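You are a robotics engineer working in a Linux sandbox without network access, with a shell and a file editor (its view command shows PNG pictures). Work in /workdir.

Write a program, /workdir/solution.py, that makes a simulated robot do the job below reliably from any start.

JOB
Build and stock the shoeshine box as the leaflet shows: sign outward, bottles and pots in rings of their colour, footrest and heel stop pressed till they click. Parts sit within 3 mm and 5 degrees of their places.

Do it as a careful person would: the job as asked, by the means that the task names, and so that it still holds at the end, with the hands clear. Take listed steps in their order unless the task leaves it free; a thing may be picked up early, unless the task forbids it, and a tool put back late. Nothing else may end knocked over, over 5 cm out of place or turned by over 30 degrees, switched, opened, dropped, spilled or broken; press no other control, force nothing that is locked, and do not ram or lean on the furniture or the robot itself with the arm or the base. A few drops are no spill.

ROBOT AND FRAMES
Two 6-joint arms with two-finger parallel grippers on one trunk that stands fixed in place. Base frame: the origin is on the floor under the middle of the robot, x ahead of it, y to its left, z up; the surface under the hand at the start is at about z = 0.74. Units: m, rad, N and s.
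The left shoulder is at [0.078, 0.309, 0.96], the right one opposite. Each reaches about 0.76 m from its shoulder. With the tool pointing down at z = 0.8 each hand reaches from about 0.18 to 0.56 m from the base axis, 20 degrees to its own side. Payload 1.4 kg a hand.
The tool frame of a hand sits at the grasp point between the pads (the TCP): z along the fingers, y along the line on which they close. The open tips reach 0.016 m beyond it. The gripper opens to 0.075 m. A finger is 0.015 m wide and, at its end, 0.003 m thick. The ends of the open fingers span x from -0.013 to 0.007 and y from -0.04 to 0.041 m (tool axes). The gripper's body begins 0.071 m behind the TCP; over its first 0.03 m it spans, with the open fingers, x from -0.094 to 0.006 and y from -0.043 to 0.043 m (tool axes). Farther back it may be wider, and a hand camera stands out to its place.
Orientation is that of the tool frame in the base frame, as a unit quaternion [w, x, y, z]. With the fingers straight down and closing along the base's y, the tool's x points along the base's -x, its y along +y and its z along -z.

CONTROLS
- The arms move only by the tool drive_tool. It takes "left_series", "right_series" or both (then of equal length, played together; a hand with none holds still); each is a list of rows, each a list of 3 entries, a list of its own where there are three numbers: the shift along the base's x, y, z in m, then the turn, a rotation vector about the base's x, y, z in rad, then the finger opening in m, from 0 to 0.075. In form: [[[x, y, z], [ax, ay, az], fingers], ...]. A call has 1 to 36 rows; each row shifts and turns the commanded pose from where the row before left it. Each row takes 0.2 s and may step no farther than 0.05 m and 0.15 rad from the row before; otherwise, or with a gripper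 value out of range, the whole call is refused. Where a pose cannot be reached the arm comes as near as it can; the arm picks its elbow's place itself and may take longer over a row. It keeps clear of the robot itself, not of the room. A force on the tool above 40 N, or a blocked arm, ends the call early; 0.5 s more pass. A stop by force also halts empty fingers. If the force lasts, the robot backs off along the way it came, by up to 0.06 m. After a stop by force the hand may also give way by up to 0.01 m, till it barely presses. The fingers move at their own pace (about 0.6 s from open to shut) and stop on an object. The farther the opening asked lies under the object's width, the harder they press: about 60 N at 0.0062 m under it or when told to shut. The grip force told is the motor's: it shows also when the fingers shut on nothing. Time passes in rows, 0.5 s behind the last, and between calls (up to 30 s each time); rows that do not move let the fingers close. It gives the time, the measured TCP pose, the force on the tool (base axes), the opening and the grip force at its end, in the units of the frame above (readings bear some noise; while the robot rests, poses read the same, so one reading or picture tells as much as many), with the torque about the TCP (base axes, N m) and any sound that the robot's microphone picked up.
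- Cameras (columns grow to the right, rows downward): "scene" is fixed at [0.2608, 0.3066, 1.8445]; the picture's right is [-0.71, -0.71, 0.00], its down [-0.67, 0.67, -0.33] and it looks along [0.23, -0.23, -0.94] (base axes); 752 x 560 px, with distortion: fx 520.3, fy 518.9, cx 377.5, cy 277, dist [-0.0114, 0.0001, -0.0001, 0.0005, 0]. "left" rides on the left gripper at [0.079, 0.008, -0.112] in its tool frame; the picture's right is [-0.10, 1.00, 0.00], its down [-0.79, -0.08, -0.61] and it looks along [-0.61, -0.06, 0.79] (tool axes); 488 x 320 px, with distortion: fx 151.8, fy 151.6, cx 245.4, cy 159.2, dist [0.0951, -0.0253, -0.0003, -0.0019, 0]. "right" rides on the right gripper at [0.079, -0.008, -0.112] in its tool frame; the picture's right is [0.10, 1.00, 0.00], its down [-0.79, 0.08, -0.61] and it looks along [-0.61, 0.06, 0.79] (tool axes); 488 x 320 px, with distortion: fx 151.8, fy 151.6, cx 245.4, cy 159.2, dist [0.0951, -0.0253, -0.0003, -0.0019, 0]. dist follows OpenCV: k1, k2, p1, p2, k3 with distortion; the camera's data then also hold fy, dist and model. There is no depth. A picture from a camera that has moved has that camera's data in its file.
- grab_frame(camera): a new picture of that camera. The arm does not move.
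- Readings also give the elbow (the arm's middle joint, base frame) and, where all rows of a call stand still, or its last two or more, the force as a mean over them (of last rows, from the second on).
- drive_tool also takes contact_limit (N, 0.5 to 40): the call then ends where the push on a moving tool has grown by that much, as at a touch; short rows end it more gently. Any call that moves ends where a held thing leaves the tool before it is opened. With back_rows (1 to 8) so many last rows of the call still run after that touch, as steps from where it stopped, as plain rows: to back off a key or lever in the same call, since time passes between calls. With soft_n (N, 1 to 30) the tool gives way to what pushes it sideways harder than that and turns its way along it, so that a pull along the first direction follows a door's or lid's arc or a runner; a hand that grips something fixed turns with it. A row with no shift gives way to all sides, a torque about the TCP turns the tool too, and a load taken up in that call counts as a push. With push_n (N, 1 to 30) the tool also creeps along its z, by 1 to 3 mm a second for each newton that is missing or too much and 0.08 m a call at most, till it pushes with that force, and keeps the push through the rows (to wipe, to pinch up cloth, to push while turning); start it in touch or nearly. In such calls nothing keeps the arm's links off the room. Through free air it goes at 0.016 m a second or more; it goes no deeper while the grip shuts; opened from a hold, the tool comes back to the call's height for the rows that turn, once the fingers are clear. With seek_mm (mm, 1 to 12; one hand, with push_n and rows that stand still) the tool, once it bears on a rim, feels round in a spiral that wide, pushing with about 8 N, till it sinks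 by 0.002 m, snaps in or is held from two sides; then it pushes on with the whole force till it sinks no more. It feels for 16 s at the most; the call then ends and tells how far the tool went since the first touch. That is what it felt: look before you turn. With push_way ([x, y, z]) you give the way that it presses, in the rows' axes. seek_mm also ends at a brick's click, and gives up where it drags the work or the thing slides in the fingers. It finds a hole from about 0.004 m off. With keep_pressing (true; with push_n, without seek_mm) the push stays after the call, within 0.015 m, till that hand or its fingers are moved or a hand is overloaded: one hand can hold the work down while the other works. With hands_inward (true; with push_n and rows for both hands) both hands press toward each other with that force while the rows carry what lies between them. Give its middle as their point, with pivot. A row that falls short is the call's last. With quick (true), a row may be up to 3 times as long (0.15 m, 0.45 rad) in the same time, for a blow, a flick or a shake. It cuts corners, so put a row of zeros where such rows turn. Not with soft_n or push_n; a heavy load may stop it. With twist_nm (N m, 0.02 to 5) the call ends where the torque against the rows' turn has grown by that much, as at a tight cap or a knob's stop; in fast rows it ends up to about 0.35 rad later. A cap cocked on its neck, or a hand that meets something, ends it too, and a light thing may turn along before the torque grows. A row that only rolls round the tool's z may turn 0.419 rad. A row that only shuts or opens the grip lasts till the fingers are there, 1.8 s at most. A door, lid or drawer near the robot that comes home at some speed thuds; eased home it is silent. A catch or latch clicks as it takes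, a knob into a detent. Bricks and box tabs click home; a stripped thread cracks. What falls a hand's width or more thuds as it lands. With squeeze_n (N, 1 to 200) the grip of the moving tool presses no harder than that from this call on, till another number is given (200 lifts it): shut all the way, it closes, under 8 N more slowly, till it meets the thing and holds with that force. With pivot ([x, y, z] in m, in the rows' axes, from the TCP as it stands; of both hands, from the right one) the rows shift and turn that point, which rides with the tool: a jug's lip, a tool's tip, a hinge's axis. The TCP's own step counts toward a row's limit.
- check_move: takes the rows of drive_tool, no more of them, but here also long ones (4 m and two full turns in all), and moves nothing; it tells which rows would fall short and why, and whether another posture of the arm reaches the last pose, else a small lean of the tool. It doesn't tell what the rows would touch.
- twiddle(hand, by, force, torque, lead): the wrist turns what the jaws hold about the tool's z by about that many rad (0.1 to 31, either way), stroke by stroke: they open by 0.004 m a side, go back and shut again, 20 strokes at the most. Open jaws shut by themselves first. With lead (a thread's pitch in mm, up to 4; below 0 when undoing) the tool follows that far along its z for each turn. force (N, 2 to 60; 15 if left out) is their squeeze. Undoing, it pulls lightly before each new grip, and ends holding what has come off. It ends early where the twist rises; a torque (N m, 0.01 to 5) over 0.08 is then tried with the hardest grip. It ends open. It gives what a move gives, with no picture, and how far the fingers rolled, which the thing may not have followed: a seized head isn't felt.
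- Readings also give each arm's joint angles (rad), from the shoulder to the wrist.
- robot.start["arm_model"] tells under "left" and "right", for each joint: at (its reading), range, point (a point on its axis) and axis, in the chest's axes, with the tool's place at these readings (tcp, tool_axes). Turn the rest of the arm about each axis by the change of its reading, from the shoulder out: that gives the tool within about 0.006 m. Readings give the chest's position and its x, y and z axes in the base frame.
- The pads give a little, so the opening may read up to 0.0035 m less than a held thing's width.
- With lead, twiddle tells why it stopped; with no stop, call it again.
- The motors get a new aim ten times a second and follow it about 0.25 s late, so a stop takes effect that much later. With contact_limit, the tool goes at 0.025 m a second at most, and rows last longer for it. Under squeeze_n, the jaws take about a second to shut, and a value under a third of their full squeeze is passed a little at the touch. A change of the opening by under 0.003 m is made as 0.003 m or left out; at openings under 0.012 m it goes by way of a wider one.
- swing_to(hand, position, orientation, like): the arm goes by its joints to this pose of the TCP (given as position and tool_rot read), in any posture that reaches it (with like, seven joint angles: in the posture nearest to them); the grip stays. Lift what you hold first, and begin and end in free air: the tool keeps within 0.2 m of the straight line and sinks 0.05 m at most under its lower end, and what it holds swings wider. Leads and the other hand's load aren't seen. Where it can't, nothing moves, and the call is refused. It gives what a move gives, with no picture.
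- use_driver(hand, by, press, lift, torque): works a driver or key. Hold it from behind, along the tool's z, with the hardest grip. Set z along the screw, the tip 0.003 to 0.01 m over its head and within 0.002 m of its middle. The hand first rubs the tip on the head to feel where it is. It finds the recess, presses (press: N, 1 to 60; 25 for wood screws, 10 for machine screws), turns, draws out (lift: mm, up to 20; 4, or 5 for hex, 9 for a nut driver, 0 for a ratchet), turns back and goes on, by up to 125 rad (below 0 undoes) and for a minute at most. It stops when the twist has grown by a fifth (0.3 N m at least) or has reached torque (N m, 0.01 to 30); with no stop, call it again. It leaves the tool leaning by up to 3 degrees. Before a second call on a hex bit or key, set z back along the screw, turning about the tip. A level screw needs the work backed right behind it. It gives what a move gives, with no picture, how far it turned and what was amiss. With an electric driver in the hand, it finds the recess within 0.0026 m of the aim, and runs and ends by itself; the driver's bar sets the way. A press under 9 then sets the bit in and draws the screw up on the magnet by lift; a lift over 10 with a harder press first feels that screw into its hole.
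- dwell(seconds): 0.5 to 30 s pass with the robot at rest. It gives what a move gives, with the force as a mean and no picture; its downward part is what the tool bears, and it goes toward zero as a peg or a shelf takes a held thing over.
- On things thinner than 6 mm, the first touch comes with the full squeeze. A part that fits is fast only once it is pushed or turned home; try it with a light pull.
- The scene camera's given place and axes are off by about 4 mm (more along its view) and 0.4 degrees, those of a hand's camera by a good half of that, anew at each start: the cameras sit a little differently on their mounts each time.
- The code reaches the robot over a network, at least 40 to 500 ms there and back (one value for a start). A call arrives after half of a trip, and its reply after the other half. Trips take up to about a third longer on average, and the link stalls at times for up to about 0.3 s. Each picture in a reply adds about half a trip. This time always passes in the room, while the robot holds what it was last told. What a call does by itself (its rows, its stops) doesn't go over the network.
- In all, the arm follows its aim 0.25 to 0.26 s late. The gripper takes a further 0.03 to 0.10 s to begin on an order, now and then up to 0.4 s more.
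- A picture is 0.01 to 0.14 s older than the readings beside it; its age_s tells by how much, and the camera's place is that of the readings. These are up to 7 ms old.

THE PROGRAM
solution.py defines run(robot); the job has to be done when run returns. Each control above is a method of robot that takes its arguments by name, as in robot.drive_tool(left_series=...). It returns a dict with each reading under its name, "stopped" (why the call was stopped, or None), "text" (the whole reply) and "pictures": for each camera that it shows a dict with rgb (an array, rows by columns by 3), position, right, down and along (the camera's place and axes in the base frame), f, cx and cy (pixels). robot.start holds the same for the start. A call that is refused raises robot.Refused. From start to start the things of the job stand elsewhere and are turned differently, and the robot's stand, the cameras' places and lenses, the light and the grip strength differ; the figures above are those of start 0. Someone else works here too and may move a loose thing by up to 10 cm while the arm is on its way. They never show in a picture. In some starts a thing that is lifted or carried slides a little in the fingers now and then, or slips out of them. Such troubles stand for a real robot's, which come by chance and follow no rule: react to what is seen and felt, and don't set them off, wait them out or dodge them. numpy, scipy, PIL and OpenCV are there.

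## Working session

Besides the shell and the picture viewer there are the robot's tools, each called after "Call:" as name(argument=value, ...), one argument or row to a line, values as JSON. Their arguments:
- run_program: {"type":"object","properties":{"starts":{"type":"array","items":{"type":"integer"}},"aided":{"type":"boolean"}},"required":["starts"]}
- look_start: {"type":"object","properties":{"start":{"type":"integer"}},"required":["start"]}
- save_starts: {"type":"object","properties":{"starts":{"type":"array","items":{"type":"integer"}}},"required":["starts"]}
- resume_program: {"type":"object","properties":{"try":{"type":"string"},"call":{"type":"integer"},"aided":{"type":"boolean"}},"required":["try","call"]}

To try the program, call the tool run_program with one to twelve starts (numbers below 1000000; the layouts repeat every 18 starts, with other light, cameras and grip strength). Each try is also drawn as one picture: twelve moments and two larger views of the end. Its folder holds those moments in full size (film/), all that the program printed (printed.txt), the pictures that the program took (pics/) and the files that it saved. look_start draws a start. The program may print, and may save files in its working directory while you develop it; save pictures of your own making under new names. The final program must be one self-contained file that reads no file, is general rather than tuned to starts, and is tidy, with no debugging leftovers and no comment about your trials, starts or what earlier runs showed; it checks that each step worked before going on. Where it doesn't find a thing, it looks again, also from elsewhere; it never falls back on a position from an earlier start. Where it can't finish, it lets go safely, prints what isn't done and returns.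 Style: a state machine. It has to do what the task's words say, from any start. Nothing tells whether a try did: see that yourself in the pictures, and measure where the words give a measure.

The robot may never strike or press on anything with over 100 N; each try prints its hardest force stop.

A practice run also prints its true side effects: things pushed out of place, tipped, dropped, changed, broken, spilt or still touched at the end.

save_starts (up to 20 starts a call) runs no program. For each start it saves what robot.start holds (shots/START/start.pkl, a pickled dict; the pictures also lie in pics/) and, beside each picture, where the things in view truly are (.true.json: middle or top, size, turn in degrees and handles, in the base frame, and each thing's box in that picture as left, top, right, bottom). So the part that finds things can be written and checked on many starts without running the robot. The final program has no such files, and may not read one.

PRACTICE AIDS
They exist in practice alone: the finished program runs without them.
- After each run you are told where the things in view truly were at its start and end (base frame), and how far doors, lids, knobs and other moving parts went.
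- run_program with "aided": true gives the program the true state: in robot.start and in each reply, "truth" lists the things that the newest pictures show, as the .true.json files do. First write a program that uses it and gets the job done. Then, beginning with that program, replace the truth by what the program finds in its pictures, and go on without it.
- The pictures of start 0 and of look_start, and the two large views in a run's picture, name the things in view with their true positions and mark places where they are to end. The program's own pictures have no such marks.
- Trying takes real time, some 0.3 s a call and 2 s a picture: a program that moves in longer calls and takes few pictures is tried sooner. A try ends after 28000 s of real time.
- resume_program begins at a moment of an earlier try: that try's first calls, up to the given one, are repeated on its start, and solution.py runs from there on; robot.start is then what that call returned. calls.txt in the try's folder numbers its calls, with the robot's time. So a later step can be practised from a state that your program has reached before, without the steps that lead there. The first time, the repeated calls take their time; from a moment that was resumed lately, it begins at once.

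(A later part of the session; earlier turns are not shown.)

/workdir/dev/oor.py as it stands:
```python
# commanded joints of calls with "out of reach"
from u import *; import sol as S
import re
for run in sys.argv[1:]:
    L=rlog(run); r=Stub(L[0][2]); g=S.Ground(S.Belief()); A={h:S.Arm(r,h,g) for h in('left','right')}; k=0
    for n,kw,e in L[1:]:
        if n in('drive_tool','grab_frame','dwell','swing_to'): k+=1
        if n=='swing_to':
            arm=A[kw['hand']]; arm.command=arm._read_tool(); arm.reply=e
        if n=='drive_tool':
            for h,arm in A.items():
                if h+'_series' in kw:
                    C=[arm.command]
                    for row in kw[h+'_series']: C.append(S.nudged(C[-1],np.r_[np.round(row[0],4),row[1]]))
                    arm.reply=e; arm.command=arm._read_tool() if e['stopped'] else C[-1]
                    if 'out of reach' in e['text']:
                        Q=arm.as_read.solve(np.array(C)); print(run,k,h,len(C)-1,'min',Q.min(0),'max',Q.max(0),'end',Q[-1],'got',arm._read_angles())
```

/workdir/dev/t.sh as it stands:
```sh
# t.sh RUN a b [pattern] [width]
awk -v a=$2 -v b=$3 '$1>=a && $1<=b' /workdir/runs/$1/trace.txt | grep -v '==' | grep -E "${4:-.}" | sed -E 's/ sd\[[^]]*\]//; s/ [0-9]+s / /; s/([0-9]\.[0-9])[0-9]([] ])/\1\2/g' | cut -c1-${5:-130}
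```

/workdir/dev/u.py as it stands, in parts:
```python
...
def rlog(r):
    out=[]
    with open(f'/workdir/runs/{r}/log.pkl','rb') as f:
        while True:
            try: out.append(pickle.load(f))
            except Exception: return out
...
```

View /workdir/v/ov.png

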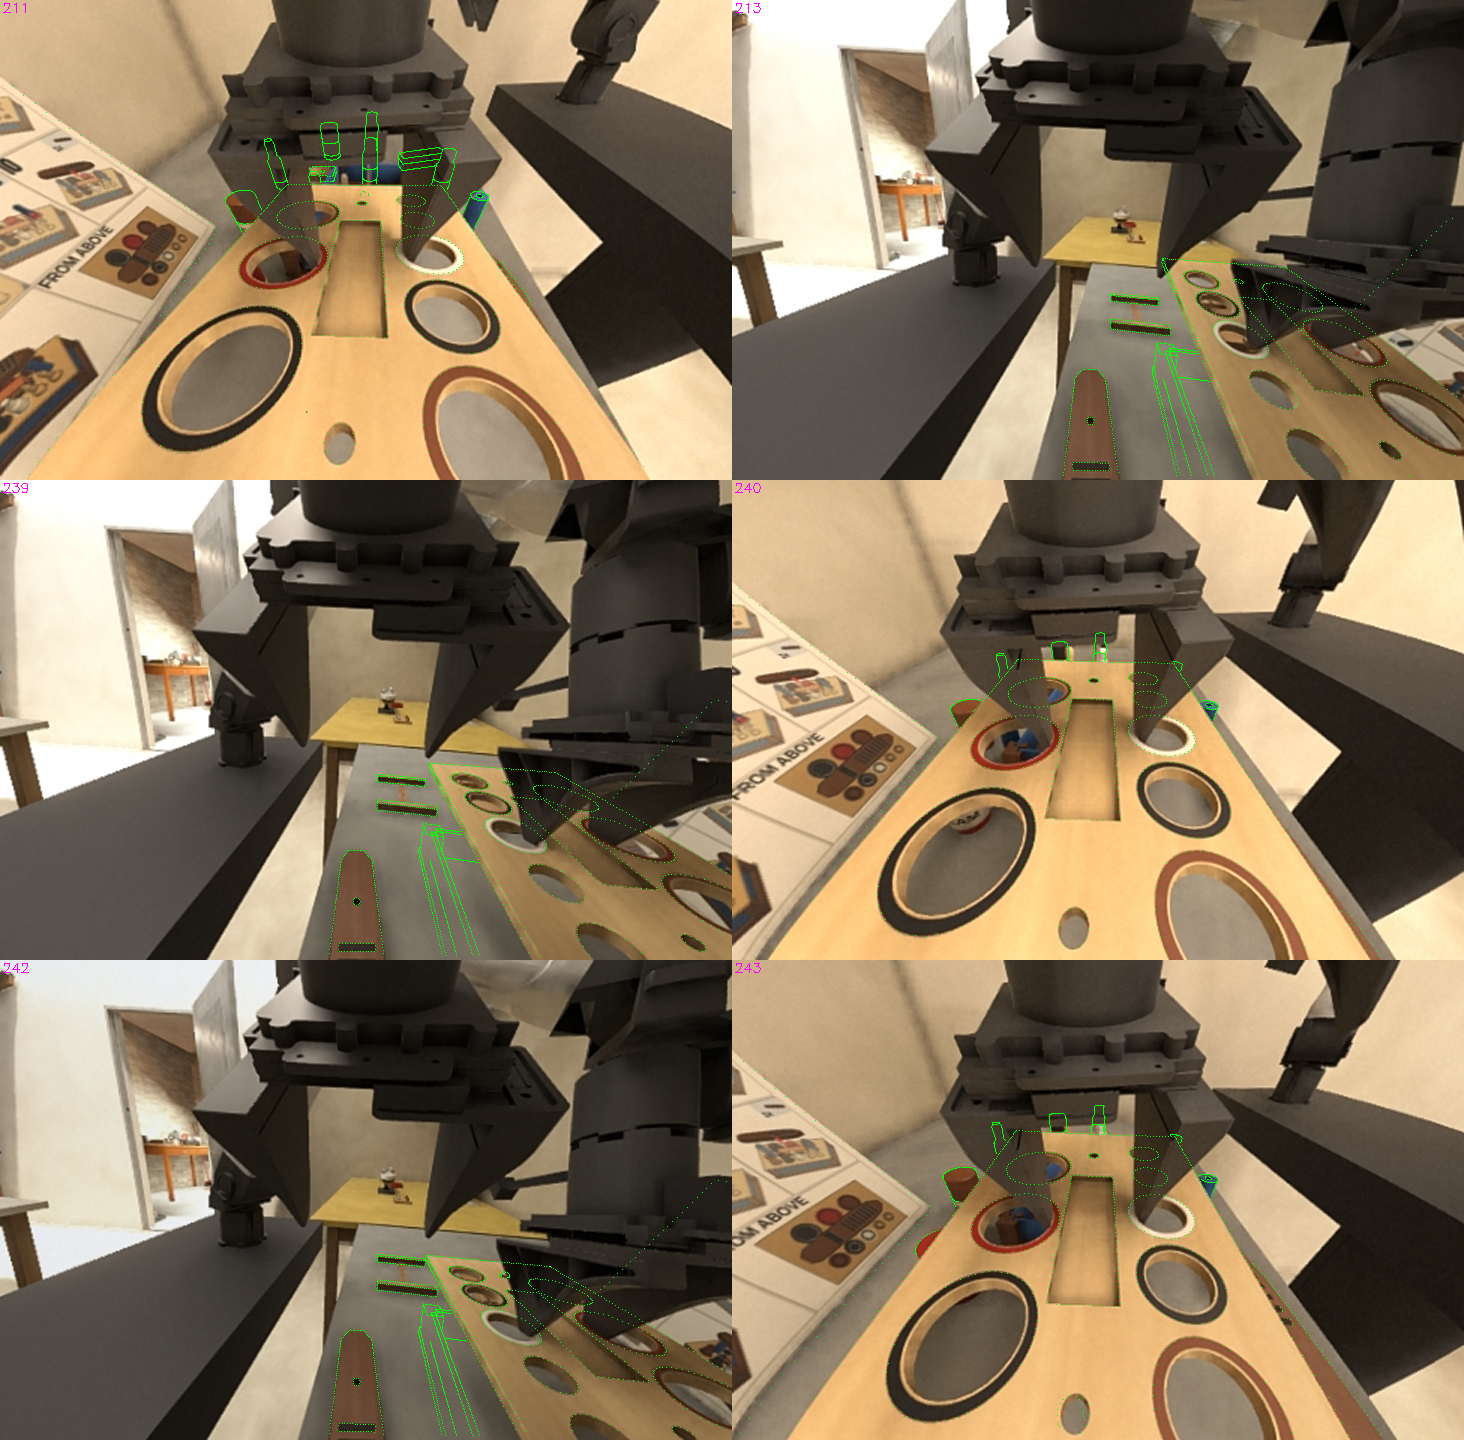

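```bash
cd /workdir/runs; for f in 0{21,25,31,32}_*/trace.txt; do awk -v r=${f%/*} '/hop .* deck/&&!d{d=1; h=$4" "$8$9" "$10" "$11} d==1&&/grasp off/{o=$5" "$6" "$7} d==1&&/ gap /{g=$4} d==1&&/deck moved/{m="moved"} d==1&&/ align /{print r,h,"off",o,g,m,$4,$5,$6,$7,$8,$9; d=2}' $f; done
```

```text
021_start0 left [3.8-3.9 9.8] 15.00 off [1.6 0.5 0.7] 56.80 moved [1.8 2.4 -5.2] [-5.1 -1.3 1.3]
021_start1 left [4.3-3.8 9.9] 10.00 off [-0.11 0.20 0.73] 56.90 moved [2.7 -0.2 -10.0] [-6.5 -0.5 2.1]
021_start13 left [7.3-3.5 9.6] 20.00 off [0.01 0.65 -0.45] 56.00  [-1.1 -2.1 -5.7] [-0.74 -0.55 -0.78]
021_start15 left [8.3-3.4 9.2] 30.00 off [0.12 0.99 -0.35] 56.80  [-0.9 -3.5 -8.8] [-0.42 -0.27 -0.70]
021_start2 left [5.8-3.7 10.0] 5.00 off [0.64 0.77 0.46] 58.10  [2.0 1.6 -6.8] [0.03 -1.04 0.73]
021_start3 left [3.8-3.9 9.8] 15.00 off [-1.03 -0.02 0.29] 56.70 moved [1.7 1.7 -5.6] [-5.0 0.3 1.9]
021_start4 left [3.8-3.9 9.8] 15.00 off [0.23 0.75 0.49] 56.80  [-0.6 -1.0 -8.2] [-2.4 -0.4 0.6]
021_start6 left [4.3-3.8 9.9] 10.00 off [-0.60 -0.40 0.25] 56.70 moved [2.7 1.0 -3.2] [-5.1 -0.7 1.2]
025_start10 left [3.8-3.9 9.8] 15.00 off [-1.12 -0.85 -0.52] 56.70  [3.0 1.3 -6.0] [-2.4 -1.3 0.6]
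025_start11 left [1.9-4.1 8.9] 35.00 off [1.5 0.1 0.1] 57.20 moved [0.7 2.4 -8.3] [3.9 -0.2 0.8]
025_start12 left [3.8-3.9 9.8] 15.00 off [1.07 0.21 0.40] 56.80  [0.3 4.0 -12.0] [0.23 0.24 1.39]
025_start14 left [3.8-3.9 9.8] 15.00 off [1.30 0.17 0.10] 56.60  [3.6 -0.3 -5.5] [-0.53 -1.32 0.45]
025_start16 left [6.8-3.6 9.8] 15.00 off [-0.89 0.66 -0.88] 56.20  [0.1 -4.0 -11.9] [-0.80 -0.37 -0.62]
025_start17 left [4.3-3.8 9.9] 10.00 off [-0.21 -0.78 0.22] 56.50 moved [1.9 -0.6 -7.3] [-8.0 0.6 1.0]
025_start22 left [3.8-3.9 9.8] 15.00 off [-0.13 0.53 -1.29] 56.00 moved [-0.9 1.0 -5.9] [-6.3 1.2 0.8]
025_start7 left [-16.7-4.5 9.4] 25.00 off [0.62 0.18 0.31] 64.00  [2.2 1.1 -3.7] [-0.03 -1.31 0.73]
025_start8 left [6.3-3.6 9.9] 10.00 off [1.40 0.37 0.35] 56.70 moved [1.6 -1.6 -4.3] [6.1 0.3 -1.9]
025_start9 left [7.3-3.5 9.6] 20.00 off [1.6 0.1 0.6] 56.90  [0.2 -3.3 -4.5] [-1.01 -0.74 -1.19]
031_start16 left [6.8-3.6 9.8] 15.00 off [1.22 0.06 1.06] 56.80  [1.7 -4.0 -5.7] [-1.03 -0.79 -0.75]
031_start17 left [4.3-3.8 9.9] 10.00 off [0.54 -0.40 0.12] 56.50 moved [2.1 -3.5 -6.7] [-6.9 0.9 0.5]
032_start36 left [3.8-3.9 9.8] 15.00 off [1.09 -1.11 0.40] 56.40  [2.7 4.0 -7.6] [0.14 -0.32 1.48]
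032_start37 left [3.8-3.9 9.8] 15.00 off [-1.07 0.87 -1.33] 56.00  [2.6 -0.4 -4.8] [-0.68 -0.98 1.24]
032_start38 left [5.8-3.7 10.0] 5.00 off [0.88 -0.01 -0.02] 57.20 moved [7.0 3.3 0.0] [2.4 3.5 0.4]
032_start39 left [4.3-3.8 9.9] 10.00 off [-0.45 0.18 0.49] 56.80  [-0.8 2.4 -8.9] [-1.7 -0.6 1.2]
032_start40 left [3.8-3.9 9.8] 15.00 off [1.45 0.09 -0.66] 56.30  [1.2 3.1 -8.1] [0.36 -0.29 0.92]
032_start41 left [4.3-3.8 9.9] 10.00 off [1.9 -0.0 0.4] 56.60 moved [0.6 0.5 -4.5] [-5.6 -1.5 1.6]
032_start42 left [4.3-3.8 9.9] 10.00 off [0.24 -0.27 -0.07] 56.30 moved [0.6 -16.9 -4.8] [-12.1 -0.8 -0.7]
032_start49 left [6.8-3.6 9.8] 15.00 off [-0.41 1.22 -1.48] 56.10  [-1.6 -1.0 -11.5] [-0.43 0.06 -0.74]
032_start5 left [4.3-3.8 9.9] 10.00 off [1.29 0.16 -0.85] 56.30 moved [1.4 -1.4 -3.5] [-1.14 -0.97 -0.11]
032_start51 left [8.3-3.4 9.2] 30.00 off [-1.28 -0.88 -0.87] 56.70  [-0.2 -0.4 -12.2] [-0.21 -0.22 -0.69]
032_start52 left [6.8-3.6 9.8] 15.00 off [-0.61 -0.46 -0.53] 56.50 moved [-0.2 -4.4 -8.8] [-0.3 -4.2 -1.2]
032_start53 left [4.3-3.8 9.9] 10.00 off [0.11 1.39 -0.63] 55.80 moved [2.0 -1.6 -5.4] [-5.8 -0.2 1.1]
```

```bash
cd /workdir/dev; export OMP_NUM_THREADS=1 OPENBLAS_NUM_THREADS=1; grep -h "out of reach" ../runs/032_*/trace.txt | sed 's/hand out of reach, approached as far as the arm can//' | cut -c1-170; python oor.py 032_start38 032_start5 032_start37 | cut -c1-220; python ov.py 032_start38 1.2 - 452 453 461 462
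```

```text
874 1832s    text right : row 6 (row 6: the arm would meet the robot's body; short by 0.003 m and 0.0 rad)
484 1032s    text left : row 9 (row 9: joint 4 at its end (1 is at the shoulder); short by 0.004 m and 0.0 rad)
489 1039s    text left : row 1 (row 1: joint 4 at its end (1 is at the shoulder); short by 0.004 m and 0.0 rad)
493 1044s    text left : row 4 (row 4: joint 4 at its end (1 is at the shoulder); short by 0.009 m and 0.0 rad)
200 455s    text right : row 17 (row 17: the arm would meet the other arm; short by 0.039 m and 0.087 rad)
259 521s    text left : row 1 (row 1: the arm would meet the other arm; short by 0.004 m and 0.017 rad)
032_start38 484 left 13 min [-0.33  0.8  -0.61  0.01  0.14  1.95] max [-0.33  0.86 -0.52  0.05  0.16  1.95] end [-0.33  0.82 -0.59  0.02  0.14  1.95] got [-0.33  0.77 -0.48 -0.04  0.14  1.95]
032_start38 489 left 3 min [-0.33  0.77 -0.5  -0.03  0.14  1.95] max [-0.33  0.77 -0.49 -0.02  0.14  1.95] end [-0.33  0.77 -0.5  -0.02  0.14  1.95] got [-0.33  0.77 -0.48 -0.04  0.13  1.95]
032_start38 493 left 8 min [-0.33  0.63 -0.5  -0.07  0.14  1.95] max [-0.33  0.77 -0.43 -0.    0.14  1.95] end [-0.33  0.67 -0.45 -0.04  0.14  1.95] got [-0.33  0.66 -0.45 -0.04  0.13  1.95]
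032_start5 200 right 21 min [-0.   -0.11 -0.01 -1.35  0.03 -0.03] max [ 1.12  0.36  0.33 -0.41  0.19  0.1 ] end [ 1.12  0.33  0.01 -1.32  0.17  0.09] got [ 1.05  0.31  0.03 -1.26  0.17  0.08]
032_start5 259 left 8 min [-0.34  0.83 -0.66 -0.17 -0.03 -0.99] max [-0.34  0.9  -0.65 -0.16 -0.03 -0.99] end [-0.34  0.87 -0.66 -0.16 -0.03 -0.99] got [-0.34  0.85 -0.66 -0.16 -0.03 -0.99]
032_start37 874 right 11 min [ 0.82  0.31  0.64 -1.24 -0.06 -0.53] max [ 0.83  0.45  0.7  -1.05 -0.03 -0.51] end [ 0.82  0.43  0.69 -1.22 -0.04 -0.51] got [ 0.82  0.4   0.68 -1.18 -0.03 -0.51]
(768, 1172, 3)
```

View /workdir/v/ov.png

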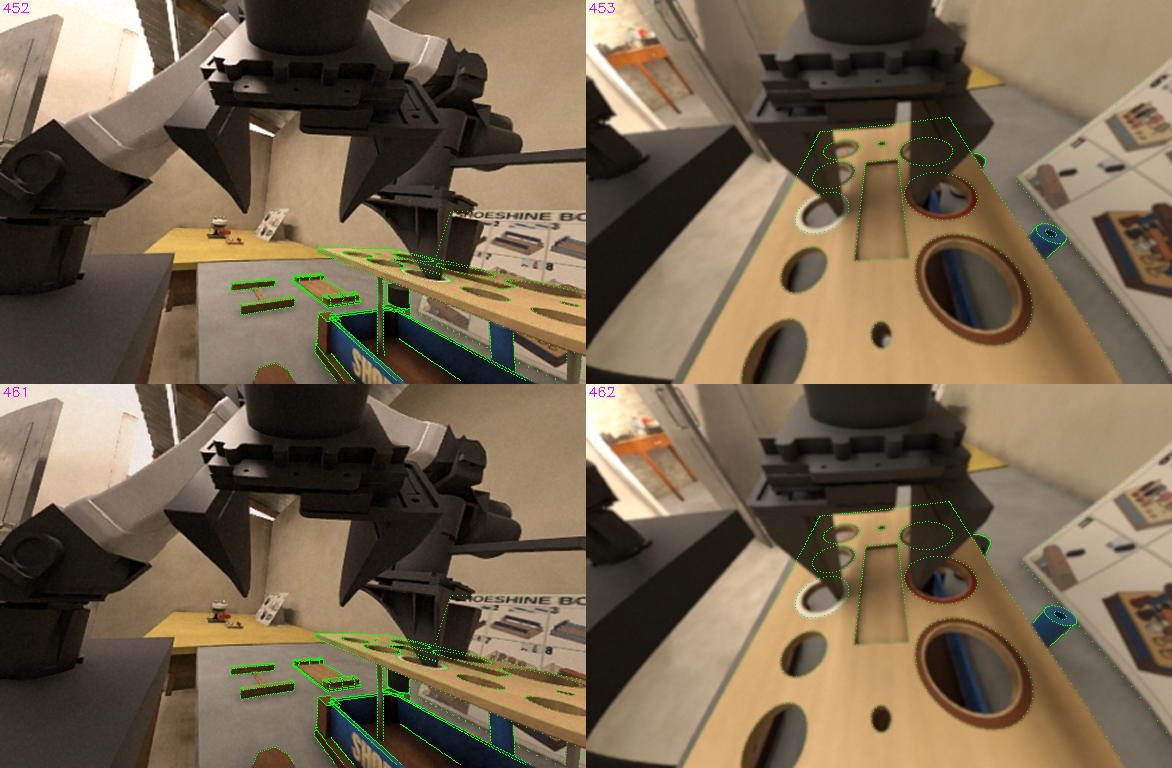

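```bash
cd /workdir/dev; export OMP_NUM_THREADS=1 OPENBLAS_NUM_THREADS=1; python - <<'E'
from u import *
L=rlog('032_start38'); print([j['range'] for j in L[0][2]['arm_model']['left']['joints']] if 'joints' in L[0][2]['arm_model']['left'] else L[0][2]['arm_model']['left'].keys())
for n in (170,175,444):
  b=[e for k,_,e in L if k=='belief' and e['n']<=n][-1]; print(b['arms'][0][0].round(2), b['arms'][0][3][0].round(3))
E
./t.sh 032_start38 151 196 "" 150 | grep -v "==" | head -24; ./t.sh 032_start37 149 185 "" 150 | grep -v "==" | head -16;  python ov.py 032_start38 2.4 "end panel 1" 165 166 168 169 171 172
```

```text
dict_keys(['at', 'range', 'point', 'axis', 'slides', 'tcp', 'tool_axes'])
[-0.75  0.55  0.46 -1.76  0.57  0.53] [ 0.01  0.01 -0.02 -0.07 -0.02  0.01]
[-0.74  0.56  0.41 -1.69  0.54  0.52] [ 0.01  0.01 -0.02 -0.07 -0.02  0.01]
[-0.32  0.79 -0.52 -0.13  0.11  1.95] [ 0.01  0.01 -0.01 -0.07 -0.02  0.  ]
151 check [-0.0 -0.7 0.9] [-0.0 0.0 0.2] fit 0.9 err[0.8 0.6 -0.7] tilt 0
151 hop left True 4.2 end panel 1 [22.3 -0.0 33.9] 50.00
157 grasp off [-0.9 0.9 -0.1] [-0.2 0.2 -0.0]
158 gap 4.9 6.00
159    view left end panel 1 moved 0.77/0.58/1.00
159 carry cost 2.85
161 watch right end panel 1 [0.3 0.8 -0.2 -0.6 1.1 1.6] 2.09
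163 align [6.8 -3.0 -5.1] [-0.6 -3.7 -0.9] 13.9 fit 0.8 err[-1.2 -3.6 -0.1] tilt 1
166 align [0.0 -1.0 1.0] [0.1 -0.3 -0.5] 1.5 fit 0.7 err[-0.8 -3.7 0.5] tilt 4
169 entered 6.1 -3.3 fit 0.6 err[-0.7 -3.2 0.3] tilt 3
172 entered -1.9 1.8 fit 0.6 err[-1.1 -3.5 0.9] tilt 1
175 entered -1.8 2.6 fit 0.7 err[-0.5 -3.3 0.4] tilt 1
178 align [1.1 -0.6 -4.3] [-0.4 -3.7 0.2] 6.9 fit 0.6 err[-0.5 -3.5 0.2] tilt 1
181 align [-1.8 -1.4 -0.3] [-0.1 0.2 -0.2] 3.3 fit 0.6 err[-1.2 -3.1 0.5] tilt 5
184 align [-0.3 0.5 -0.2] [-0.1 0.3 0.0] 0.9 fit 0.7 err[-0.7 -3.4 0.6] tilt 5
187 entered 5.4 -6.1 fit 0.7 err[-0.4 -3.6 0.1] tilt 4
190 entered -1.7 2.0 fit 0.6 err[-0.4 -3.4 0.7] tilt 1
193 entered -2.0 2.9 fit 0.7 err[0.3 -3.2 0.3] tilt 1
196 align [0.7 -1.1 -3.1] [-0.8 -2.7 -0.2] 5.6 fit 0.6 err[0.5 -3.5 1.1] tilt 2
149 check [-0.0 -0.4 0.9] [0.0 -0.0 0.1] fit 0.9 err[0.1 1.5 -0.8] tilt 0
149 hop left True 4.5 end panel 1 [22.3 -0.0 33.9] 50.00
155 grasp off [1.8 0.4 0.5] [-0.1 -0.4 0.1]
156 gap 5.0 6.00
157    view left end panel 1 moved 0.82/0.54/1.00
157 carry cost 1.73
159 watch right end panel 1 [0.2 0.8 -0.3 -0.6 0.2 -1.8] 2.30
161    view right end panel 1 0.28/0.38/0.72
161 align [6.4 -0.1 -7.0] [-0.3 -4.9 0.1] 12.7 fit 0.2 err[-0.1 -2.7 0.2] tilt 1
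163    view right end panel 1 0.32/0.59/0.70
164 align [-2.2 -1.5 -0.2] [0.1 0.0 0.2] 3.7 fit 0.8 err[0.4 -3.4 0.9] tilt 4
166    view right end panel 1 0.35/0.72/0.76
167 align [0.2 0.7 -0.0] [0.0 0.0 0.7] 1.5 fit 0.8 err[1.0 -3.2 0.9] tilt 4
169    view right end panel 1 0.35/0.75/0.70
170 entered 6.7 -1.0 fit 0.7 err[0.4 -3.1 -0.0] tilt 4
172    view right end panel 1 0.27/0.69/0.72
(570, 1284, 3)
```

View /workdir/v/ov.png

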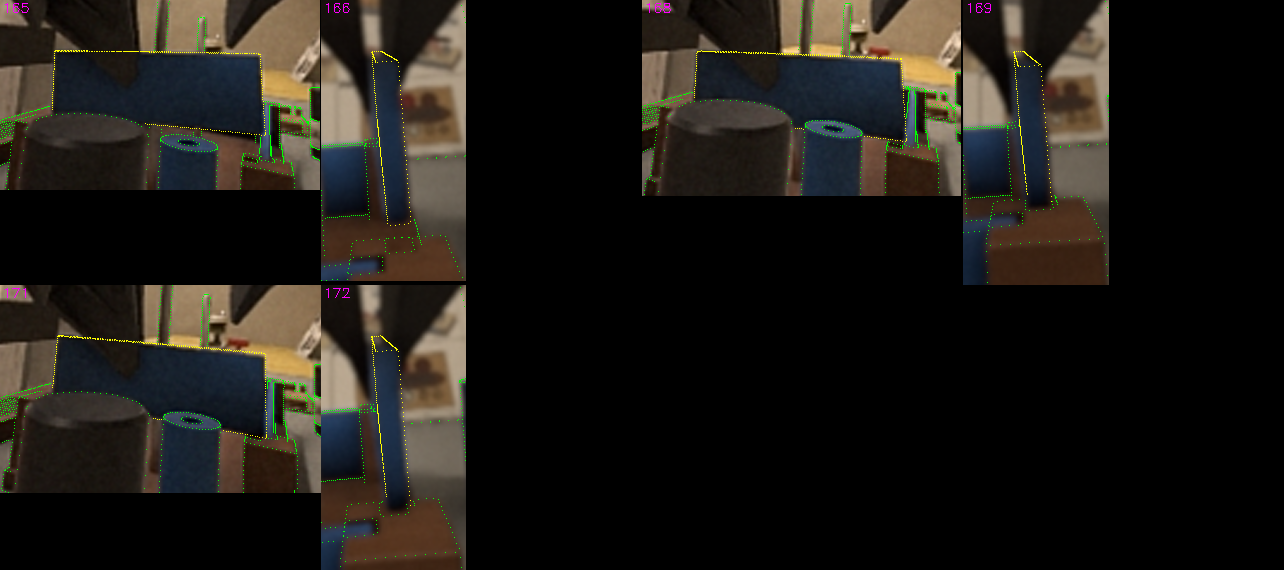

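```bash
cd /workdir; cat src/30_vision.py
```

```text
# ------------------------------------------------------------------------------ vision

# In pixels: the error of one point on an edge, and the error that a stretch of edge shares.
EDGE_NOISE, EDGE_BIAS = 0.6, 0.2


def sample(image, pixels, mode=cv2.INTER_LINEAR):
    return cv2.remap(image, np.ascontiguousarray(pixels, np.float32), None, mode,
                     borderMode=cv2.BORDER_REPLICATE)


class Outline:
    """The edges of a shape that show from one eye point, in the shape's own frame."""

    def __init__(self, shape, eye, focal=np.inf):
        edges = shape.edges
        facing = edges["normals"] @ eye > shape.face_offsets
        rim = facing[:, 0] != facing[:, 1]
        shows = np.flatnonzero(rim | (facing[:, 0] & edges["sharp"]))
        sight = eye - edges["point"][shows]
        spacing = shape.step * MM * norm(np.cross(edges["along"][shows], sight)) / dot(sight, sight)
        shows = shows[np.arange(len(shows)) * 0.618 % 1 < spacing * focal / 1.3]
        edges, rim, first = edges[shows], rim[shows], facing[shows, 0]
        sight = unit(eye - edges["point"])
        bisector = unit(edges["normals"].sum(axis=1))
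        out = unit(np.cross(edges["along"], sight))
        out *= np.sign(dot(out, np.where(rim[:, None], bisector, -edges["inward"])))[:, None]
        inset = bisector / dot(bisector, edges["normals"][:, 0])[:, None]
        bulge = np.where(rim[:, None], out, bisector) - inset
        self.point = edges["point"] + edges["rounding"][:, None] * bulge
        self.along, self.stretch, self.out, self.rim = edges["along"], edges["stretch"], out, rim
        slant = dot(np.where(first[:, None], *edges["normals"].swapaxes(0, 1)), sight)
        self.mirroring = rim & edges["sharp"] & (slant < 0.13)
        self.inner = np.where(first, edges["colours"][:, 0], edges["colours"][:, 1])
        self.outer = np.where(rim, -1, edges["colours"][:, 1])

    def keep(self, chosen):
        for name, values in vars(self).items():
            setattr(self, name, values[chosen])


@dataclasses.dataclass(eq=False)
class Fit:
    """A pose found in a picture, what the picture tells of it, and how well it matches."""

    pose: np.ndarray
    information: np.ndarray
    pull: np.ndarray
    support: float
    fill: float
    spill: float
    shown: float
    moved: bool = False
    tinted: bool = False

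    @property
    def merit(self):
        return (self.support + self.fill - 0.7 * self.spill) / 2

    @property
    def sure(self):
        return self.support > 0.7 and (self.fill > 0.5 or self.tinted)

    @property
    def good(self):
        return self.sure or self.support > 0.45 and self.fill > 0.35


class View:
    """One picture, with the means to compare shapes with it."""

    def __init__(self, picture, viewpoint, number):
        self.viewpoint, self.number = viewpoint, number
        self.rgb = picture["rgb"].astype(np.float32)
        self.size = np.array(self.rgb.shape[1::-1])
        self.focal = np.array([picture["f"], picture.get("fy", picture["f"])])
        self.centre = np.array([picture["cx"], picture["cy"]])
        self.distortion = np.array(picture.get("dist", np.zeros(5)), float)
        self.widest = 1.1 * (self._rays(grid(*zip((0, 0), self.size)))[:, :2] ** 2).sum(1).max()
        self.features = None
        self.likeness = {}
        self.riders = []
        self.fits = {}

    @property
    def pose(self):
        return self.viewpoint.local

    @property
    def robot_bodies(self):
        return [(solids, self.pose @ local) for solids, local in self.riders]

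    def _rays(self, pixels):
        ideal = ((np.array(pixels, float) - self.centre) / self.focal).reshape(-1, 1, 2)
        flat = cv2.undistortPoints(ideal, np.eye(3), self.distortion).reshape(-1, 2)
        return np.c_[flat, np.ones(len(flat))]

    def on_level(self, pixels, z):
        """Where the rays of these pixels come down on the level z."""
        rays = self._rays(pixels) @ self.pose[:3, :3].T
        return self.pose[:3, 3] + rays * (z - self.pose[2, 3]) / np.minimum(rays[:, 2:], -1e-3)

    def project(self, points):
        x, y, depth = np.moveaxis((points - self.pose[:3, 3]) @ self.pose[:3, :3], -1, 0)
        x, y = x / np.maximum(depth, 1e-3), y / np.maximum(depth, 1e-3)
        square = x * x + y * y
        share = self.widest / np.maximum(square, self.widest)
        square = square * share
        k1, k2, p1, p2, k3 = self.distortion
        gain = 1 + square * (k1 + square * (k2 + square * k3)) + 2 * share * (p1 * y + p2 * x)
        return np.stack([(x * gain + p2 * square) * self.focal[0] + self.centre[0],
                         (y * gain + p1 * square) * self.focal[1] + self.centre[1]], -1)

    def contains(self, pixels, border=2):
        inside = (pixels >= border) & (pixels <= self.size - 1 - border)
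        return inside[..., 0] & inside[..., 1]

    def at(self, image, pixels):
        index = np.clip(np.rint(pixels), 0, self.size - 1).astype(int)
        return image[index[..., 1], index[..., 0]]

    def pixel_size(self, point):
        return norm(point - self.pose[:3, 3]) / self.focal[0]

    def eye(self, place):
        return (self.pose[:3, 3] - place[:3, 3]) @ place[:3, :3]

    def cover(self, bodies, grow=0):
        """The mask of the pixels that these (solids, pose) pairs cover."""
        mask = np.zeros(self.rgb.shape[:2], np.uint8)
        for solids, place in bodies:
            for solid in solids:
                corners = apply(place, np.r_[solid.corners, solid.triangles.mean(axis=1)])
                corners = corners[(corners - self.pose[:3, 3]) @ self.pose[:3, 2] > 0.01]
                if len(corners) > 2:
                    pixels = np.rint(self.project(corners)).astype(np.int32)
                    cv2.fillConvexPoly(mask, cv2.convexHull(pixels), 1)
        return cv2.dilate(mask, np.ones((2 * grow + 1,) * 2, np.uint8)) > 0

    def balance(self, bare_table, usual):
        """Takes colour cast and shading from the pixels that show the table top."""
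        logs = np.log(cv2.GaussianBlur(self.rgb, (0, 0), 0.6) + 12)
        features = logs @ np.array([(1 / 3, 1, 0), (1 / 3, -1, -1), (1 / 3, 0, 1)], np.float32)
        greys = self.at(features, bare_table)
        grey = np.median(np.r_[greys, features[::99, 0]], axis=0) if usual is None else usual
        for width in (0.08, 0.05, 0.03, 0.03):
            alike = (norm((greys - grey)[:, 1:]) < width) & (greys[:, 0] > grey[0] - 0.5)
            grey = np.median(np.r_[greys[alike], [grey] * 10], axis=0)
        coarse = grid(np.linspace(-1, 1, 24), np.linspace(-1, 1, 24))[:, ::-1]
        terms, everywhere = (np.c_[np.ones(len(at)), at, at ** 2, at.prod(axis=1)]
                             for at in (2 * bare_table[alike] / self.size - 1, coarse))
        shading, brighter = np.zeros(6), greys[alike, 0] - grey[0]
        for _ in range(4):
            weighted = terms.T / (1 + ((brighter - terms @ shading - 0.03) / 0.08) ** 2)
            shading = np.linalg.solve(weighted @ terms + 2 * np.eye(6), weighted @ brighter)
        features -= grey
        features[..., 0] -= cv2.resize(np.clip(everywhere @ shading, -0.35, 0.2).reshape(24, 24),
                                       tuple(self.size))
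        self.features = cv2.split(features)
        return grey

    def _density(self, colour):
        bright, red, blue, *spreads = COLOURS[COLOUR_NAMES[colour]]
        hue = np.arctan2(blue, red)
        cos, sin = float(np.cos(hue)), float(np.sin(hue))
        redder, bluer = self.features[1] - red, self.features[2] - blue
        offsets = (self.features[0] - bright, redder * cos + bluer * sin,
                   bluer * cos - redder * sin)
        square = sum((offset / spread) ** 2 for offset, spread in zip(offsets, spreads))
        return np.exp(-0.5 * np.minimum(square, 80)) / float(np.prod(spreads))

    def like(self, colour):
        """For each pixel, how much it looks like this colour, from 0 to 1."""
        if colour in self.likeness:
            return self.likeness[colour]
        own, rival = self._density(colour), self._density(PRINT if colour == TABLE else TABLE)
        result = own / (own + rival + ANY_COLOUR)
        if colour == PRINT:
            marks = cv2.morphologyEx(self.features[0], cv2.MORPH_BLACKHAT, np.ones((5, 5))) > 0.06
            result = np.minimum(1 - self.like(TABLE), 7 * cv2.GaussianBlur(marks * 1.0, (0, 0), 4))
        return self.likeness.setdefault(colour, result)

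    def _like_at(self, colours, pixels):
        result = np.zeros(pixels.shape[:2], np.float32)
        for colour in np.unique(colours[colours >= 0]):
            result[colours == colour] = sample(self.like(colour), pixels[colours == colour])
        return result

    def hiders(self, shape, place, bodies):
        """Those solids of the bodies that may stand between the camera and the shape."""
        eye = self.pose[:3, 3]
        sight = apply(place, shape.middle)[0] - eye
        found = []
        for solids, body_pose in bodies:
            centres = apply(body_pose, np.array([solid.middle for solid in solids])) - eye
            share = np.clip(centres @ sight / (sight @ sight), 0, 1)
            apart = norm(centres - np.outer(share, sight)) - share * shape.radius - 0.01
            near = [solid for solid, way in zip(solids, apart) if way < solid.radius]
            found += [(near, body_pose)] * bool(near)
        return found

    def shows(self, points, shape, place, others):
        """Which of the shape's points are in the picture and not hidden."""
        world = apply(place, points)
        seen = self.contains(self.project(world)) & (world[:, 2] > TABLE_Z - 0.01)
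        world = world + 3 * MM * unit(self.pose[:3, 3] - world)
        return (seen & in_sight(self.pose[:3, 3], world, [(shape.solids, place)], -1.3 * MM)
                & in_sight(self.pose[:3, 3], world, others, 0.8 * MM))

    def _template(self, shape, place, others=None, most=130):
        """Points on the shape and just outside it, with their colours and weights."""
        eye = self.eye(place)
        patches = shape.patches
        weights = patches["area"] * dot(patches["normal"], unit(eye - patches["point"]))
        facing = weights > 0.15 * patches["area"]
        patches, weights = patches[facing], weights[facing]
        outline = Outline(shape, eye, self.focal[0])
        outline.keep(outline.outer < 0)
        halo = outline.point + outline.out * (2.2 * self.pixel_size(place[:3, 3]) + 0.5 * MM)
        if others is None:
            inner = np.unique((np.arange(most) * 0.618 % 1 * len(patches)).astype(int))
            outer = np.arange(0, len(halo), 1 + 2 * len(halo) // most)
            total = weights[inner].sum()
        else:
            inner = self.shows(patches["point"], shape, place, others)
            outer = self.shows(halo, shape, place, others)
            total = weights.sum()
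        beyond = eye + 3 * (halo[outer] - eye)
        free = ~np.any([solid.hides(eye, beyond, 0) for solid in shape.solids], axis=0)
        free |= ~outline.rim[outer]
        return (apply(place, patches["point"][inner])[:, None], patches["colour"][inner],
                weights[inner] / total, apply(place, halo[outer][free])[:, None],
                outline.inner[outer][free])

    def match(self, shape, place, others):
        """How well the colours fit on the shape and around it, and how much of it shows."""
        inner, colours, weights, halo, halo_colours = self._template(shape, place, others)
        if not len(inner):
            return 0.0, 0.0, 0.0
        fill = self._like_at(colours, self.project(inner))[:, 0] @ weights / weights.sum()
        spill = self._like_at(halo_colours, self.project(halo)).mean() if len(halo) else 0.0
        return fill, spill, weights.sum()

    def scan(self, shape, place, shifts, taken):
        """How well the shape fits after each shift.  Taken pixels count as undecided."""
        inner, colours, weights, halo, halo_colours = self._template(shape, place)
        values = []
        for points, names, undecided in ((inner, colours, 0.35), (halo, halo_colours, 0.15)):
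            pixels = self.project(points + shifts)
            open_to_see = self.contains(pixels, 0) & ~self.at(taken, pixels)
            values.append(np.where(open_to_see, self._like_at(names, pixels), undecided))
        return weights @ values[0] - 0.7 * values[1].sum(axis=0) / max(1, len(halo))

    def _find_edges(self, outline, place, reach):
        """Looks across each model edge for the picture's edge with fitting colours."""
        pixels, ahead, beside = (self.project(apply(place, outline.point + 1e-4 * way))
                                 for way in (0, outline.along, outline.out))
        across = unit(ahead - pixels)[:, ::-1] * (1, -1)
        across *= np.sign(dot(across, beside - pixels))[:, None]
        steps = np.arange(-reach - 2, reach + 2.01, 0.5)
        line = pixels[:, None] + across[:, None] * steps[:, None]
        values = sample(self.rgb, line, cv2.INTER_CUBIC)
        change = values[:, 4:-2] - values[:, 2:-4] + 0.5 * (values[:, 5:-1] - values[:, 1:-5])
        strength = norm(change)
        before, peak, after = strength[:, :-2], strength[:, 1:-1], strength[:, 2:]
        inner = self._like_at(outline.inner, line)
        outer = np.where(outline.outer[:, None] < 0, 1 - 0.7 * inner,
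                         self._like_at(outline.outer, line))
        fitting = (0.15 + 0.85 * inner[:, :-8]) * (0.15 + 0.85 * outer[:, 8:])
        steps = steps[4:-4]
        quality = peak / (peak + 30) * fitting * ((peak >= before) & (peak > after) & (peak > 9))
        rows = np.arange(len(pixels))
        best = np.argmax(quality * np.exp(-0.5 * (steps / reach) ** 2), axis=1)
        a, b, c = before[rows, best], peak[rows, best], after[rows, best]
        offsets = steps[best] + np.clip(0.25 * (a - c) / np.minimum(a - 2 * b + c, -1e-6), -1, 1)
        return pixels + across * offsets[:, None], across, quality[rows, best]

    def _fit(self, shape, start, others, expected, covariance, reaches):
        """Fits the shape's edges to the picture, given what is known of its pose."""
        place = start
        prior = np.linalg.inv(covariance)
        for reach in reaches:
            outline = Outline(shape, self.eye(place), self.focal[0])
            outline.keep(self.shows(outline.point, shape, place, others))
            if len(outline.point) < 12:
                return None
            found, across, quality = self._find_edges(outline, place, reach)
            crease = outline.inner == outline.outer
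            trust = (np.minimum(1, quality / 0.3) / EDGE_NOISE ** 2
                     * np.select([outline.mirroring, crease], [0.01, 0.3], 1))
            share = 1 / (1 + EDGE_BIAS ** 2 * np.bincount(outline.stretch, trust))[outline.stretch]
            for _ in range(3):
                points = apply(place, outline.point)
                pixels = self.project(points)
                miss = dot(found - pixels, across)
                slope = dot(self.project(points + 1e-5 * np.eye(3)[:, None]) - pixels,
                            across).T / 1e-5
                slope = np.c_[slope, np.cross(points - place[:3, 3], slope)]
                weights = trust * share / (1 + (miss / (0.4 * reach)) ** 2) ** 2
                information = slope.T @ (slope * weights[:, None])
                pull = slope.T @ (weights * miss) + information @ twist_between(expected, place)
                place = nudged(expected, np.linalg.solve(information + prior, pull))
        votes = ~crease / np.sqrt(1 + 0.1 * np.bincount(outline.stretch))[outline.stretch]
        support = votes @ ((abs(miss) < 0.8) & (quality > 0.06)) / (votes.sum() + 2)
        return Fit(place, information, pull, support, *self.match(shape, place, others))

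    def examine(self, shape, expected, bodies, doubt, slack):
        """Fits a shape near where it is expected.  Gives None if too little of it shows."""
        if not self.contains(self.project(apply(expected, shape.patches["point"][::7]))).any():
            return None
        pixel = self.pixel_size(apply(expected, shape.middle)[0])
        others = self.hiders(shape, expected, self.robot_bodies + bodies)
        shown = self.match(shape, expected, others)[2]
        if shown < 0.2 or shown * (shape.radius / pixel) ** 2 < 30:
            return None
        unsure = np.sqrt(np.trace(doubt[:3, :3]))
        fits = [self._fit(shape, expected, others, expected, 4 * doubt, (4, 3, 2, 1.5))]
        if fits[0] and fits[0].support < 0.9:
            fits.append(self._fit(shape, expected, others, expected, doubt + slack,
                                  (5, 4, 3, 2, 1.5)))
        if fits[-1] and (unsure > 3 * pixel or not fits[-1].sure):
            start = climb([(self, self.cover(others))], shape, expected,
                          max(0.6 * unsure, 2 * pixel), 0.06, self.pose[:3, :3].T)[1]
            reach = np.clip(round(0.2 * shape.radius / pixel), 4, 9)
            fits.append(self._fit(shape, start, others, expected, doubt + 4 * slack,
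                                  (reach, reach, 4, 3, 2, 1.5)))

        def worth(fit):
            twist = twist_between(expected, fit.pose)
            return (fit.merit + 0.03 * (fit is fits[0])
                    - 0.015 * np.sqrt(twist @ np.linalg.solve(doubt + slack, twist)))

        return max(filter(None, fits), key=worth, default=None)


def best_place(sights, shape, starts, shifts):
    """The best score and pose among the shifted starts, over (view, taken pixels) pairs."""
    scores = np.mean([[view.scan(shape, start, shifts, taken) for start in starts]
                      for view, taken in sights], axis=0) - 0.01 * norm(shifts)
    start, shift = np.unravel_index(np.argmax(scores), scores.shape)
    return scores[start, shift], shifted(starts[start], shifts[shift])


def climb(sights, shape, place, step, angle, axes=np.eye(3)):
    """Improves a pose by shifts along the first two axes and turns about the third."""
    score = 0.0
    for scale in (1.0, 0.5, 0.25):
        middle = apply(place, shape.middle)[0]
        starts = [pose(middle) @ turned(axes[2], turn * scale) @ pose(-middle) @ place
                  for turn in dict.fromkeys([0, -angle, angle])]
        shifts = grid(*[np.arange(-3, 4) * step * scale] * 2) @ axes[:2]
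        score, place = best_place(sights, shape, starts, shifts)
    return score, place
```

```bash
cd /workdir/dev; export OMP_NUM_THREADS=1 OPENBLAS_NUM_THREADS=1; ./t.sh 032_start39 22 56 "" 170 | grep -v "==" | head -26; echo; ./t.sh 032_start39 109 156 "" 170 | grep -v "==" | tail -18; echo; ./t.sh 032_start36 24 90 "" 170 | grep -v "==" | tail -26;  python -c "
from u import *
print(rlog('032_start38')[0][2]['arm_model']['left']['range'])"
```

```text
22 found frame [1.0 0.9] [0.4 0.0 0.7] 1.00
22 found deck [1.0 0.8] [0.3 0.3 0.7] 1.00
22 found full rack [0.8 0.8] [0.5 0.3 0.7] 1.00
22 found footrest [1.2 0.8] [0.2 0.1 0.7] 1.00
22 found red pot [1.0] [0.6 -0.1 0.7] 1.00
22 found black pot [1.0 0.5] [0.3 -0.3 0.7] 1.00
22 found brown pot [1.1 0.6] [0.6 -0.0 0.7] 1.00
22 found brush [1.0 0.3] [0.3 -0.2 0.7] 1.00
22 found brown bottle [1.0] [0.2 -0.2 0.7] 1.00
22 found black bottle [0.9 0.4] [0.2 -0.3 0.7] 1.00
22 found white bottle [1.0 0.4] [0.4 -0.2 0.7] 1.00
22 found pillar 1 [1.0 0.9] [0.6 0.1 0.7] 1.00
22 found pillar 2 [0.9] [0.7 -0.1 0.7] 1.00
22 found dauber 1 [1.1 1.1] [0.3 -0.1 0.7] 1.00
22 found dauber 2 [1.1 0.4] [0.5 -0.1 0.7] 1.00
22 found block [1.1] [0.5 -0.2 0.7] 1.00
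22 found heel stop [1.0 1.0] [0.4 -0.3 0.7] 0.00
22 survey [] 0.98
22 watch right frame [1.0 0.7 0.1 -1.2 -0.5 -0.9] 13.08
24 label 0.66
24 hop left True 0.9 sign panel [-41.5 0.0 35.0] -10.00
30 grasp off [1.3 -0.6 -1.6] [0.4 0.0 0.0]
32 grasp off [0.3 -1.2 -0.5] [0.4 0.0 0.0]
33 gap 5.2 6.00
34 carry cost 0.15
36    view left frame 0.17/0.62/0.50

132 straighten [-1.7 -0.6 0.0] [0.0 0.2 0.0] 1.4 fit 0.72
135    view left frame 0.10/0.52/0.70
135 seated 14.3 fit 0.81
135 straighten [-0.0 -0.3 0.0] [-0.1 -0.0 -0.2] 0.4 fit 0.81
138    view left frame 0.14/0.53/0.68
138 seated 2.9 fit 0.77
138 straighten [1.2 -1.0 0.0] [-0.4 -0.3 0.2] 2.6 fit 0.77
141    view left frame 0.11/0.52/0.68
141 straighten [-1.0 0.9 -0.1] [-0.0 0.1 0.2] 2.1 fit 0.70
144    view left frame 0.07/0.52/0.68
147    view left frame 0.09/0.52/0.66
147 seated 0.3 fit 0.72
150    view right frame moved 0.48/0.71/0.21
151    view left frame 0.12/0.56/0.75
151 watch right sign panel [1.2 0.3 0.6 -1.7 -0.1 -0.1] 2.31
153    view right frame moved 0.86/0.72/0.22, sign panel moved 0.95/0.64/0.55, end panel 1 0.46/0.32/0.86, end panel 2 moved 0.87/0.74/0.92
153 check [-12.9 -2.2 -11.5] [-1.8 11.2 3.8] fit 0.95
153 hop right True 0.2 sign panel [42.0 0.0 35.0] -0.00

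40 align [2.9 -5.2 -8.4] [-3.9 -0.8 0.0] 16.4 fit 0.7 err[-0.5 0.4 -0.3] tilt 1
43 align [0.5 -1.7 -0.1] [-0.3 0.1 -0.1] 2.4 fit 0.6 err[-0.2 0.3 0.1] tilt 3
46 align [0.7 -0.6 0.5] [-0.1 -0.1 0.0] 1.1 fit 0.6 err[0.2 0.4 0.1] tilt 3
49 entered 5.7 1.2 fit 0.7 err[0.7 0.8 -0.5] tilt 2
52 entered 7.4 9.8 fit 0.7 err[1.0 0.6 0.3] tilt 1
52 straighten [-0.9 -1.1 0.0] [0.5 0.0 -0.3] 1.4 fit 0.7 err[1.0 0.6 0.3] tilt 1
55 seated 19.4 fit 0.6 err[0.8 0.2 -0.2] tilt 1
55 straighten [-0.8 -0.6 0.0] [0.3 -0.2 -0.2] 1.0 fit 0.6 err[0.8 0.2 -0.2] tilt 1
57    view right sign panel moved 0.83/0.62/0.27
58    view left frame 0.22/0.81/0.67
58 seated 1.8 fit 0.7 err[1.9 -15.8 -1.1] tilt 0
58 straighten [-1.4 13.0 0.0] [0.4 0.4 1.5] 20.2 fit 0.7 err[1.9 -15.8 -1.1] tilt 0
61    view left frame moved 0.87/0.90/0.65
61 straighten [-0.2 2.9 -1.0] [0.8 0.2 -0.1] 4.6 fit 0.8 err[0.7 -4.1 -0.1] tilt 1
67 seated 1.7 fit 0.8 err[0.4 -4.3 -0.6] tilt 1
71 watch left sign panel [-0.6 0.2 1.0 -2.2 0.5 0.3] 2.40
73 check [-1.0 3.7 0.0] [0.3 1.7 -0.1] fit 0.9 err[0.5 -4.2 -0.1] tilt 0
73 hop right True 0.2 sign panel [42.5 -0.0 35.0] 10.00
79 grasp off [1.2 -1.8 -2.2] [-0.0 -0.0 0.0]
81 grasp off [0.7 -1.1 -2.2] [-0.0 -0.0 0.1]
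83 grasp off [-0.6 -0.3 -2.1] [0.3 0.3 -0.1]
84 gap 5.0 6.00
87    view right frame moved 0.78/0.88/0.68, sign panel 0.43/0.60/0.52
87 straighten [0.1 2.2 0.0] [2.1 -1.1 -0.1] 4.4 fit 0.4 err[0.3 -2.5 -1.4] tilt 1
89    view right sign panel moved 0.73/0.68/0.46
89 straighten [-0.4 -7.0 3.0] [13.2 -1.0 -0.7] 19.9 fit 0.7 err[0.9 3.8 -2.2] tilt 1
[[-2.58309, 3.01942], [-1.53589, 2.05949], [0.0, 0.0], [0.03491, 3.05433], [-1.53589, 1.53589], [0.03491, 3.10669], [-2.05949, 2.05949]]
```

```bash
cd /workdir/dev; export OMP_NUM_THREADS=1 OPENBLAS_NUM_THREADS=1; cat > hs.py <<'E'
# hs.py run a b names...: calls with hand readings and true places
from u import *
run,a,b=sys.argv[1],int(sys.argv[2]),int(sys.argv[3]); n=0
for k,kw,e in rlog(run):
    if k in('start','belief','op','trace'): continue
    n+=1
    if not a<=n<=b: continue
    if k=='grab_frame': print(n,kw['camera'][0],' | '.join('%s %s y%d t%d'%(t['name'][:5],(np.array(t['centre'])*1e3).round().astype(int),t['yaw'],t['tilt']) for t in e.get('truth',[]) if any(w in t['name'] for w in sys.argv[4:])))
    else:
        s='left' if 'left_series' in kw or kw.get('hand')=='left' else 'right'
        print(n,k[:5],s[0],len(kw.get(s+'_series',[])),(np.array(e[s+'_position'])*1e3).round(1),e[s+'_wrist_force'])
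E
python hs.py 032_start36 52 64 frame sign; python hs.py 032_start39 33 47 frame sign;  python hs.py 032_start39 124 136 frame sign
```

```text
52 l box f [447  77 811] y-91 t0 | sign  [377  79 806] y-91 t1
53 drive l 7 [374.1 118.7 803.8] [0.9, 0.0, -0.3]
54 r box f [447  77 811] y-91 t0 | sign  [377  79 792] y-91 t1
55 l box f [447  77 811] y-91 t0 | sign  [377  79 792] y-91 t1
56 drive l 7 [376.4 111.6 786.6] [0.1, -2.4, -0.7]
57 r box f [448  64 811] y-93 t0 | sign  [378  68 775] y-93 t0
58 l box f [448  64 811] y-93 t0 | sign  [378  68 775] y-93 t0
59 drive l 8 [376.  117.6 786.8] [-1.3, -0.4, -0.4]
60 r box f [448  70 811] y-93 t0 | sign  [378  74 775] y-92 t1
61 l box f [448  70 811] y-93 t0 | sign  [378  74 775] y-92 t1
62 drive l 7 [375.6 117.5 785.5] [-1.4, 0.9, 1.1]
63 r box f [448  70 811] y-93 t0 | sign  [378  74 774] y-92 t1
64 l box f [448  70 811] y-93 t0 | sign  [378  74 774] y-92 t1
33 drive l 1 [502.  433.6 774.6] [1.0, -0.2, 0.2]
34 l box f [441  58 811] y-88 t0 | sign  [505 385 765] y-90 t0
35 drive l 24 [400.3 113.2 893. ] [3.3, 0.0, 19.2]
36 l box f [412  33 811] y-85 t0 | sign  [413  85 867] y-87 t25
37 drive r 20 [301.3 -16.  945.7] [1.2, -0.1, -0.2]
38 r box f [412  33 811] y-85 t0 | sign  [413  85 867] y-87 t24
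39 dwell r 0 [301.2 -15.9 945.7] [1.1, 0.0, -0.6]
40 drive l 2 [402.1 115.4 897. ] [0.6, -1.1, 4.3]
41 drive l 15 [397.  103.9 890.7] [2.9, -2.3, 21.8]
42 l box f [410  34 811] y-84 t0 | sign  [409  74 865] y-87 t24
43 drive l 25 [356.8 563.3 781.4] [-0.4, 2.1, 1.9]
44 l box f [410  34 811] y-84 t0 | sign  [403 558 762] y0 t1
45 drive l 6 [358.2 563.  779.6] [1.1, 0.4, 3.9]
46 l box f [410  34 811] y-84 t0 | sign  [405 558 761] y0 t0
47 l box f [410  34 811] y-84 t0 | sign  [405 558 761] y0 t0
124 drive l 11 [367.9  89.8 837.5] [-0.8, -0.5, -0.8]
125 r box f [410  34 811] y-84 t0 | sign  [372  51 826] y-89 t3
126 l box f [410  34 811] y-84 t0 | sign  [372  51 826] y-89 t3
127 drive l 35 [362.8  93.  821.7] [-1.5, 0.7, -1.9]
128 r box f [410  34 811] y-84 t0 | sign  [368  55 810] y-89 t2
129 l box f [410  34 811] y-84 t0 | sign  [368  55 810] y-89 t2
130 drive l 35 [366.4  93.5 818.6] [0.4, -0.2, 0.1]
131 r box f [410  34 811] y-84 t0 | sign  [372  57 806] y-89 t1
132 l box f [410  34 811] y-84 t0 | sign  [372  56 806] y-89 t1
133 drive l 8 [364.4  92.7 800.1] [0.5, -0.2, 0.2]
134 r box f [410  34 811] y-84 t0 | sign  [370  56 788] y-89 t1
135 l box f [410  34 811] y-84 t0 | sign  [370  56 788] y-89 t1
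136 drive l 7 [364.7  92.9 788.7] [-0.3, -0.3, -0.5]
```

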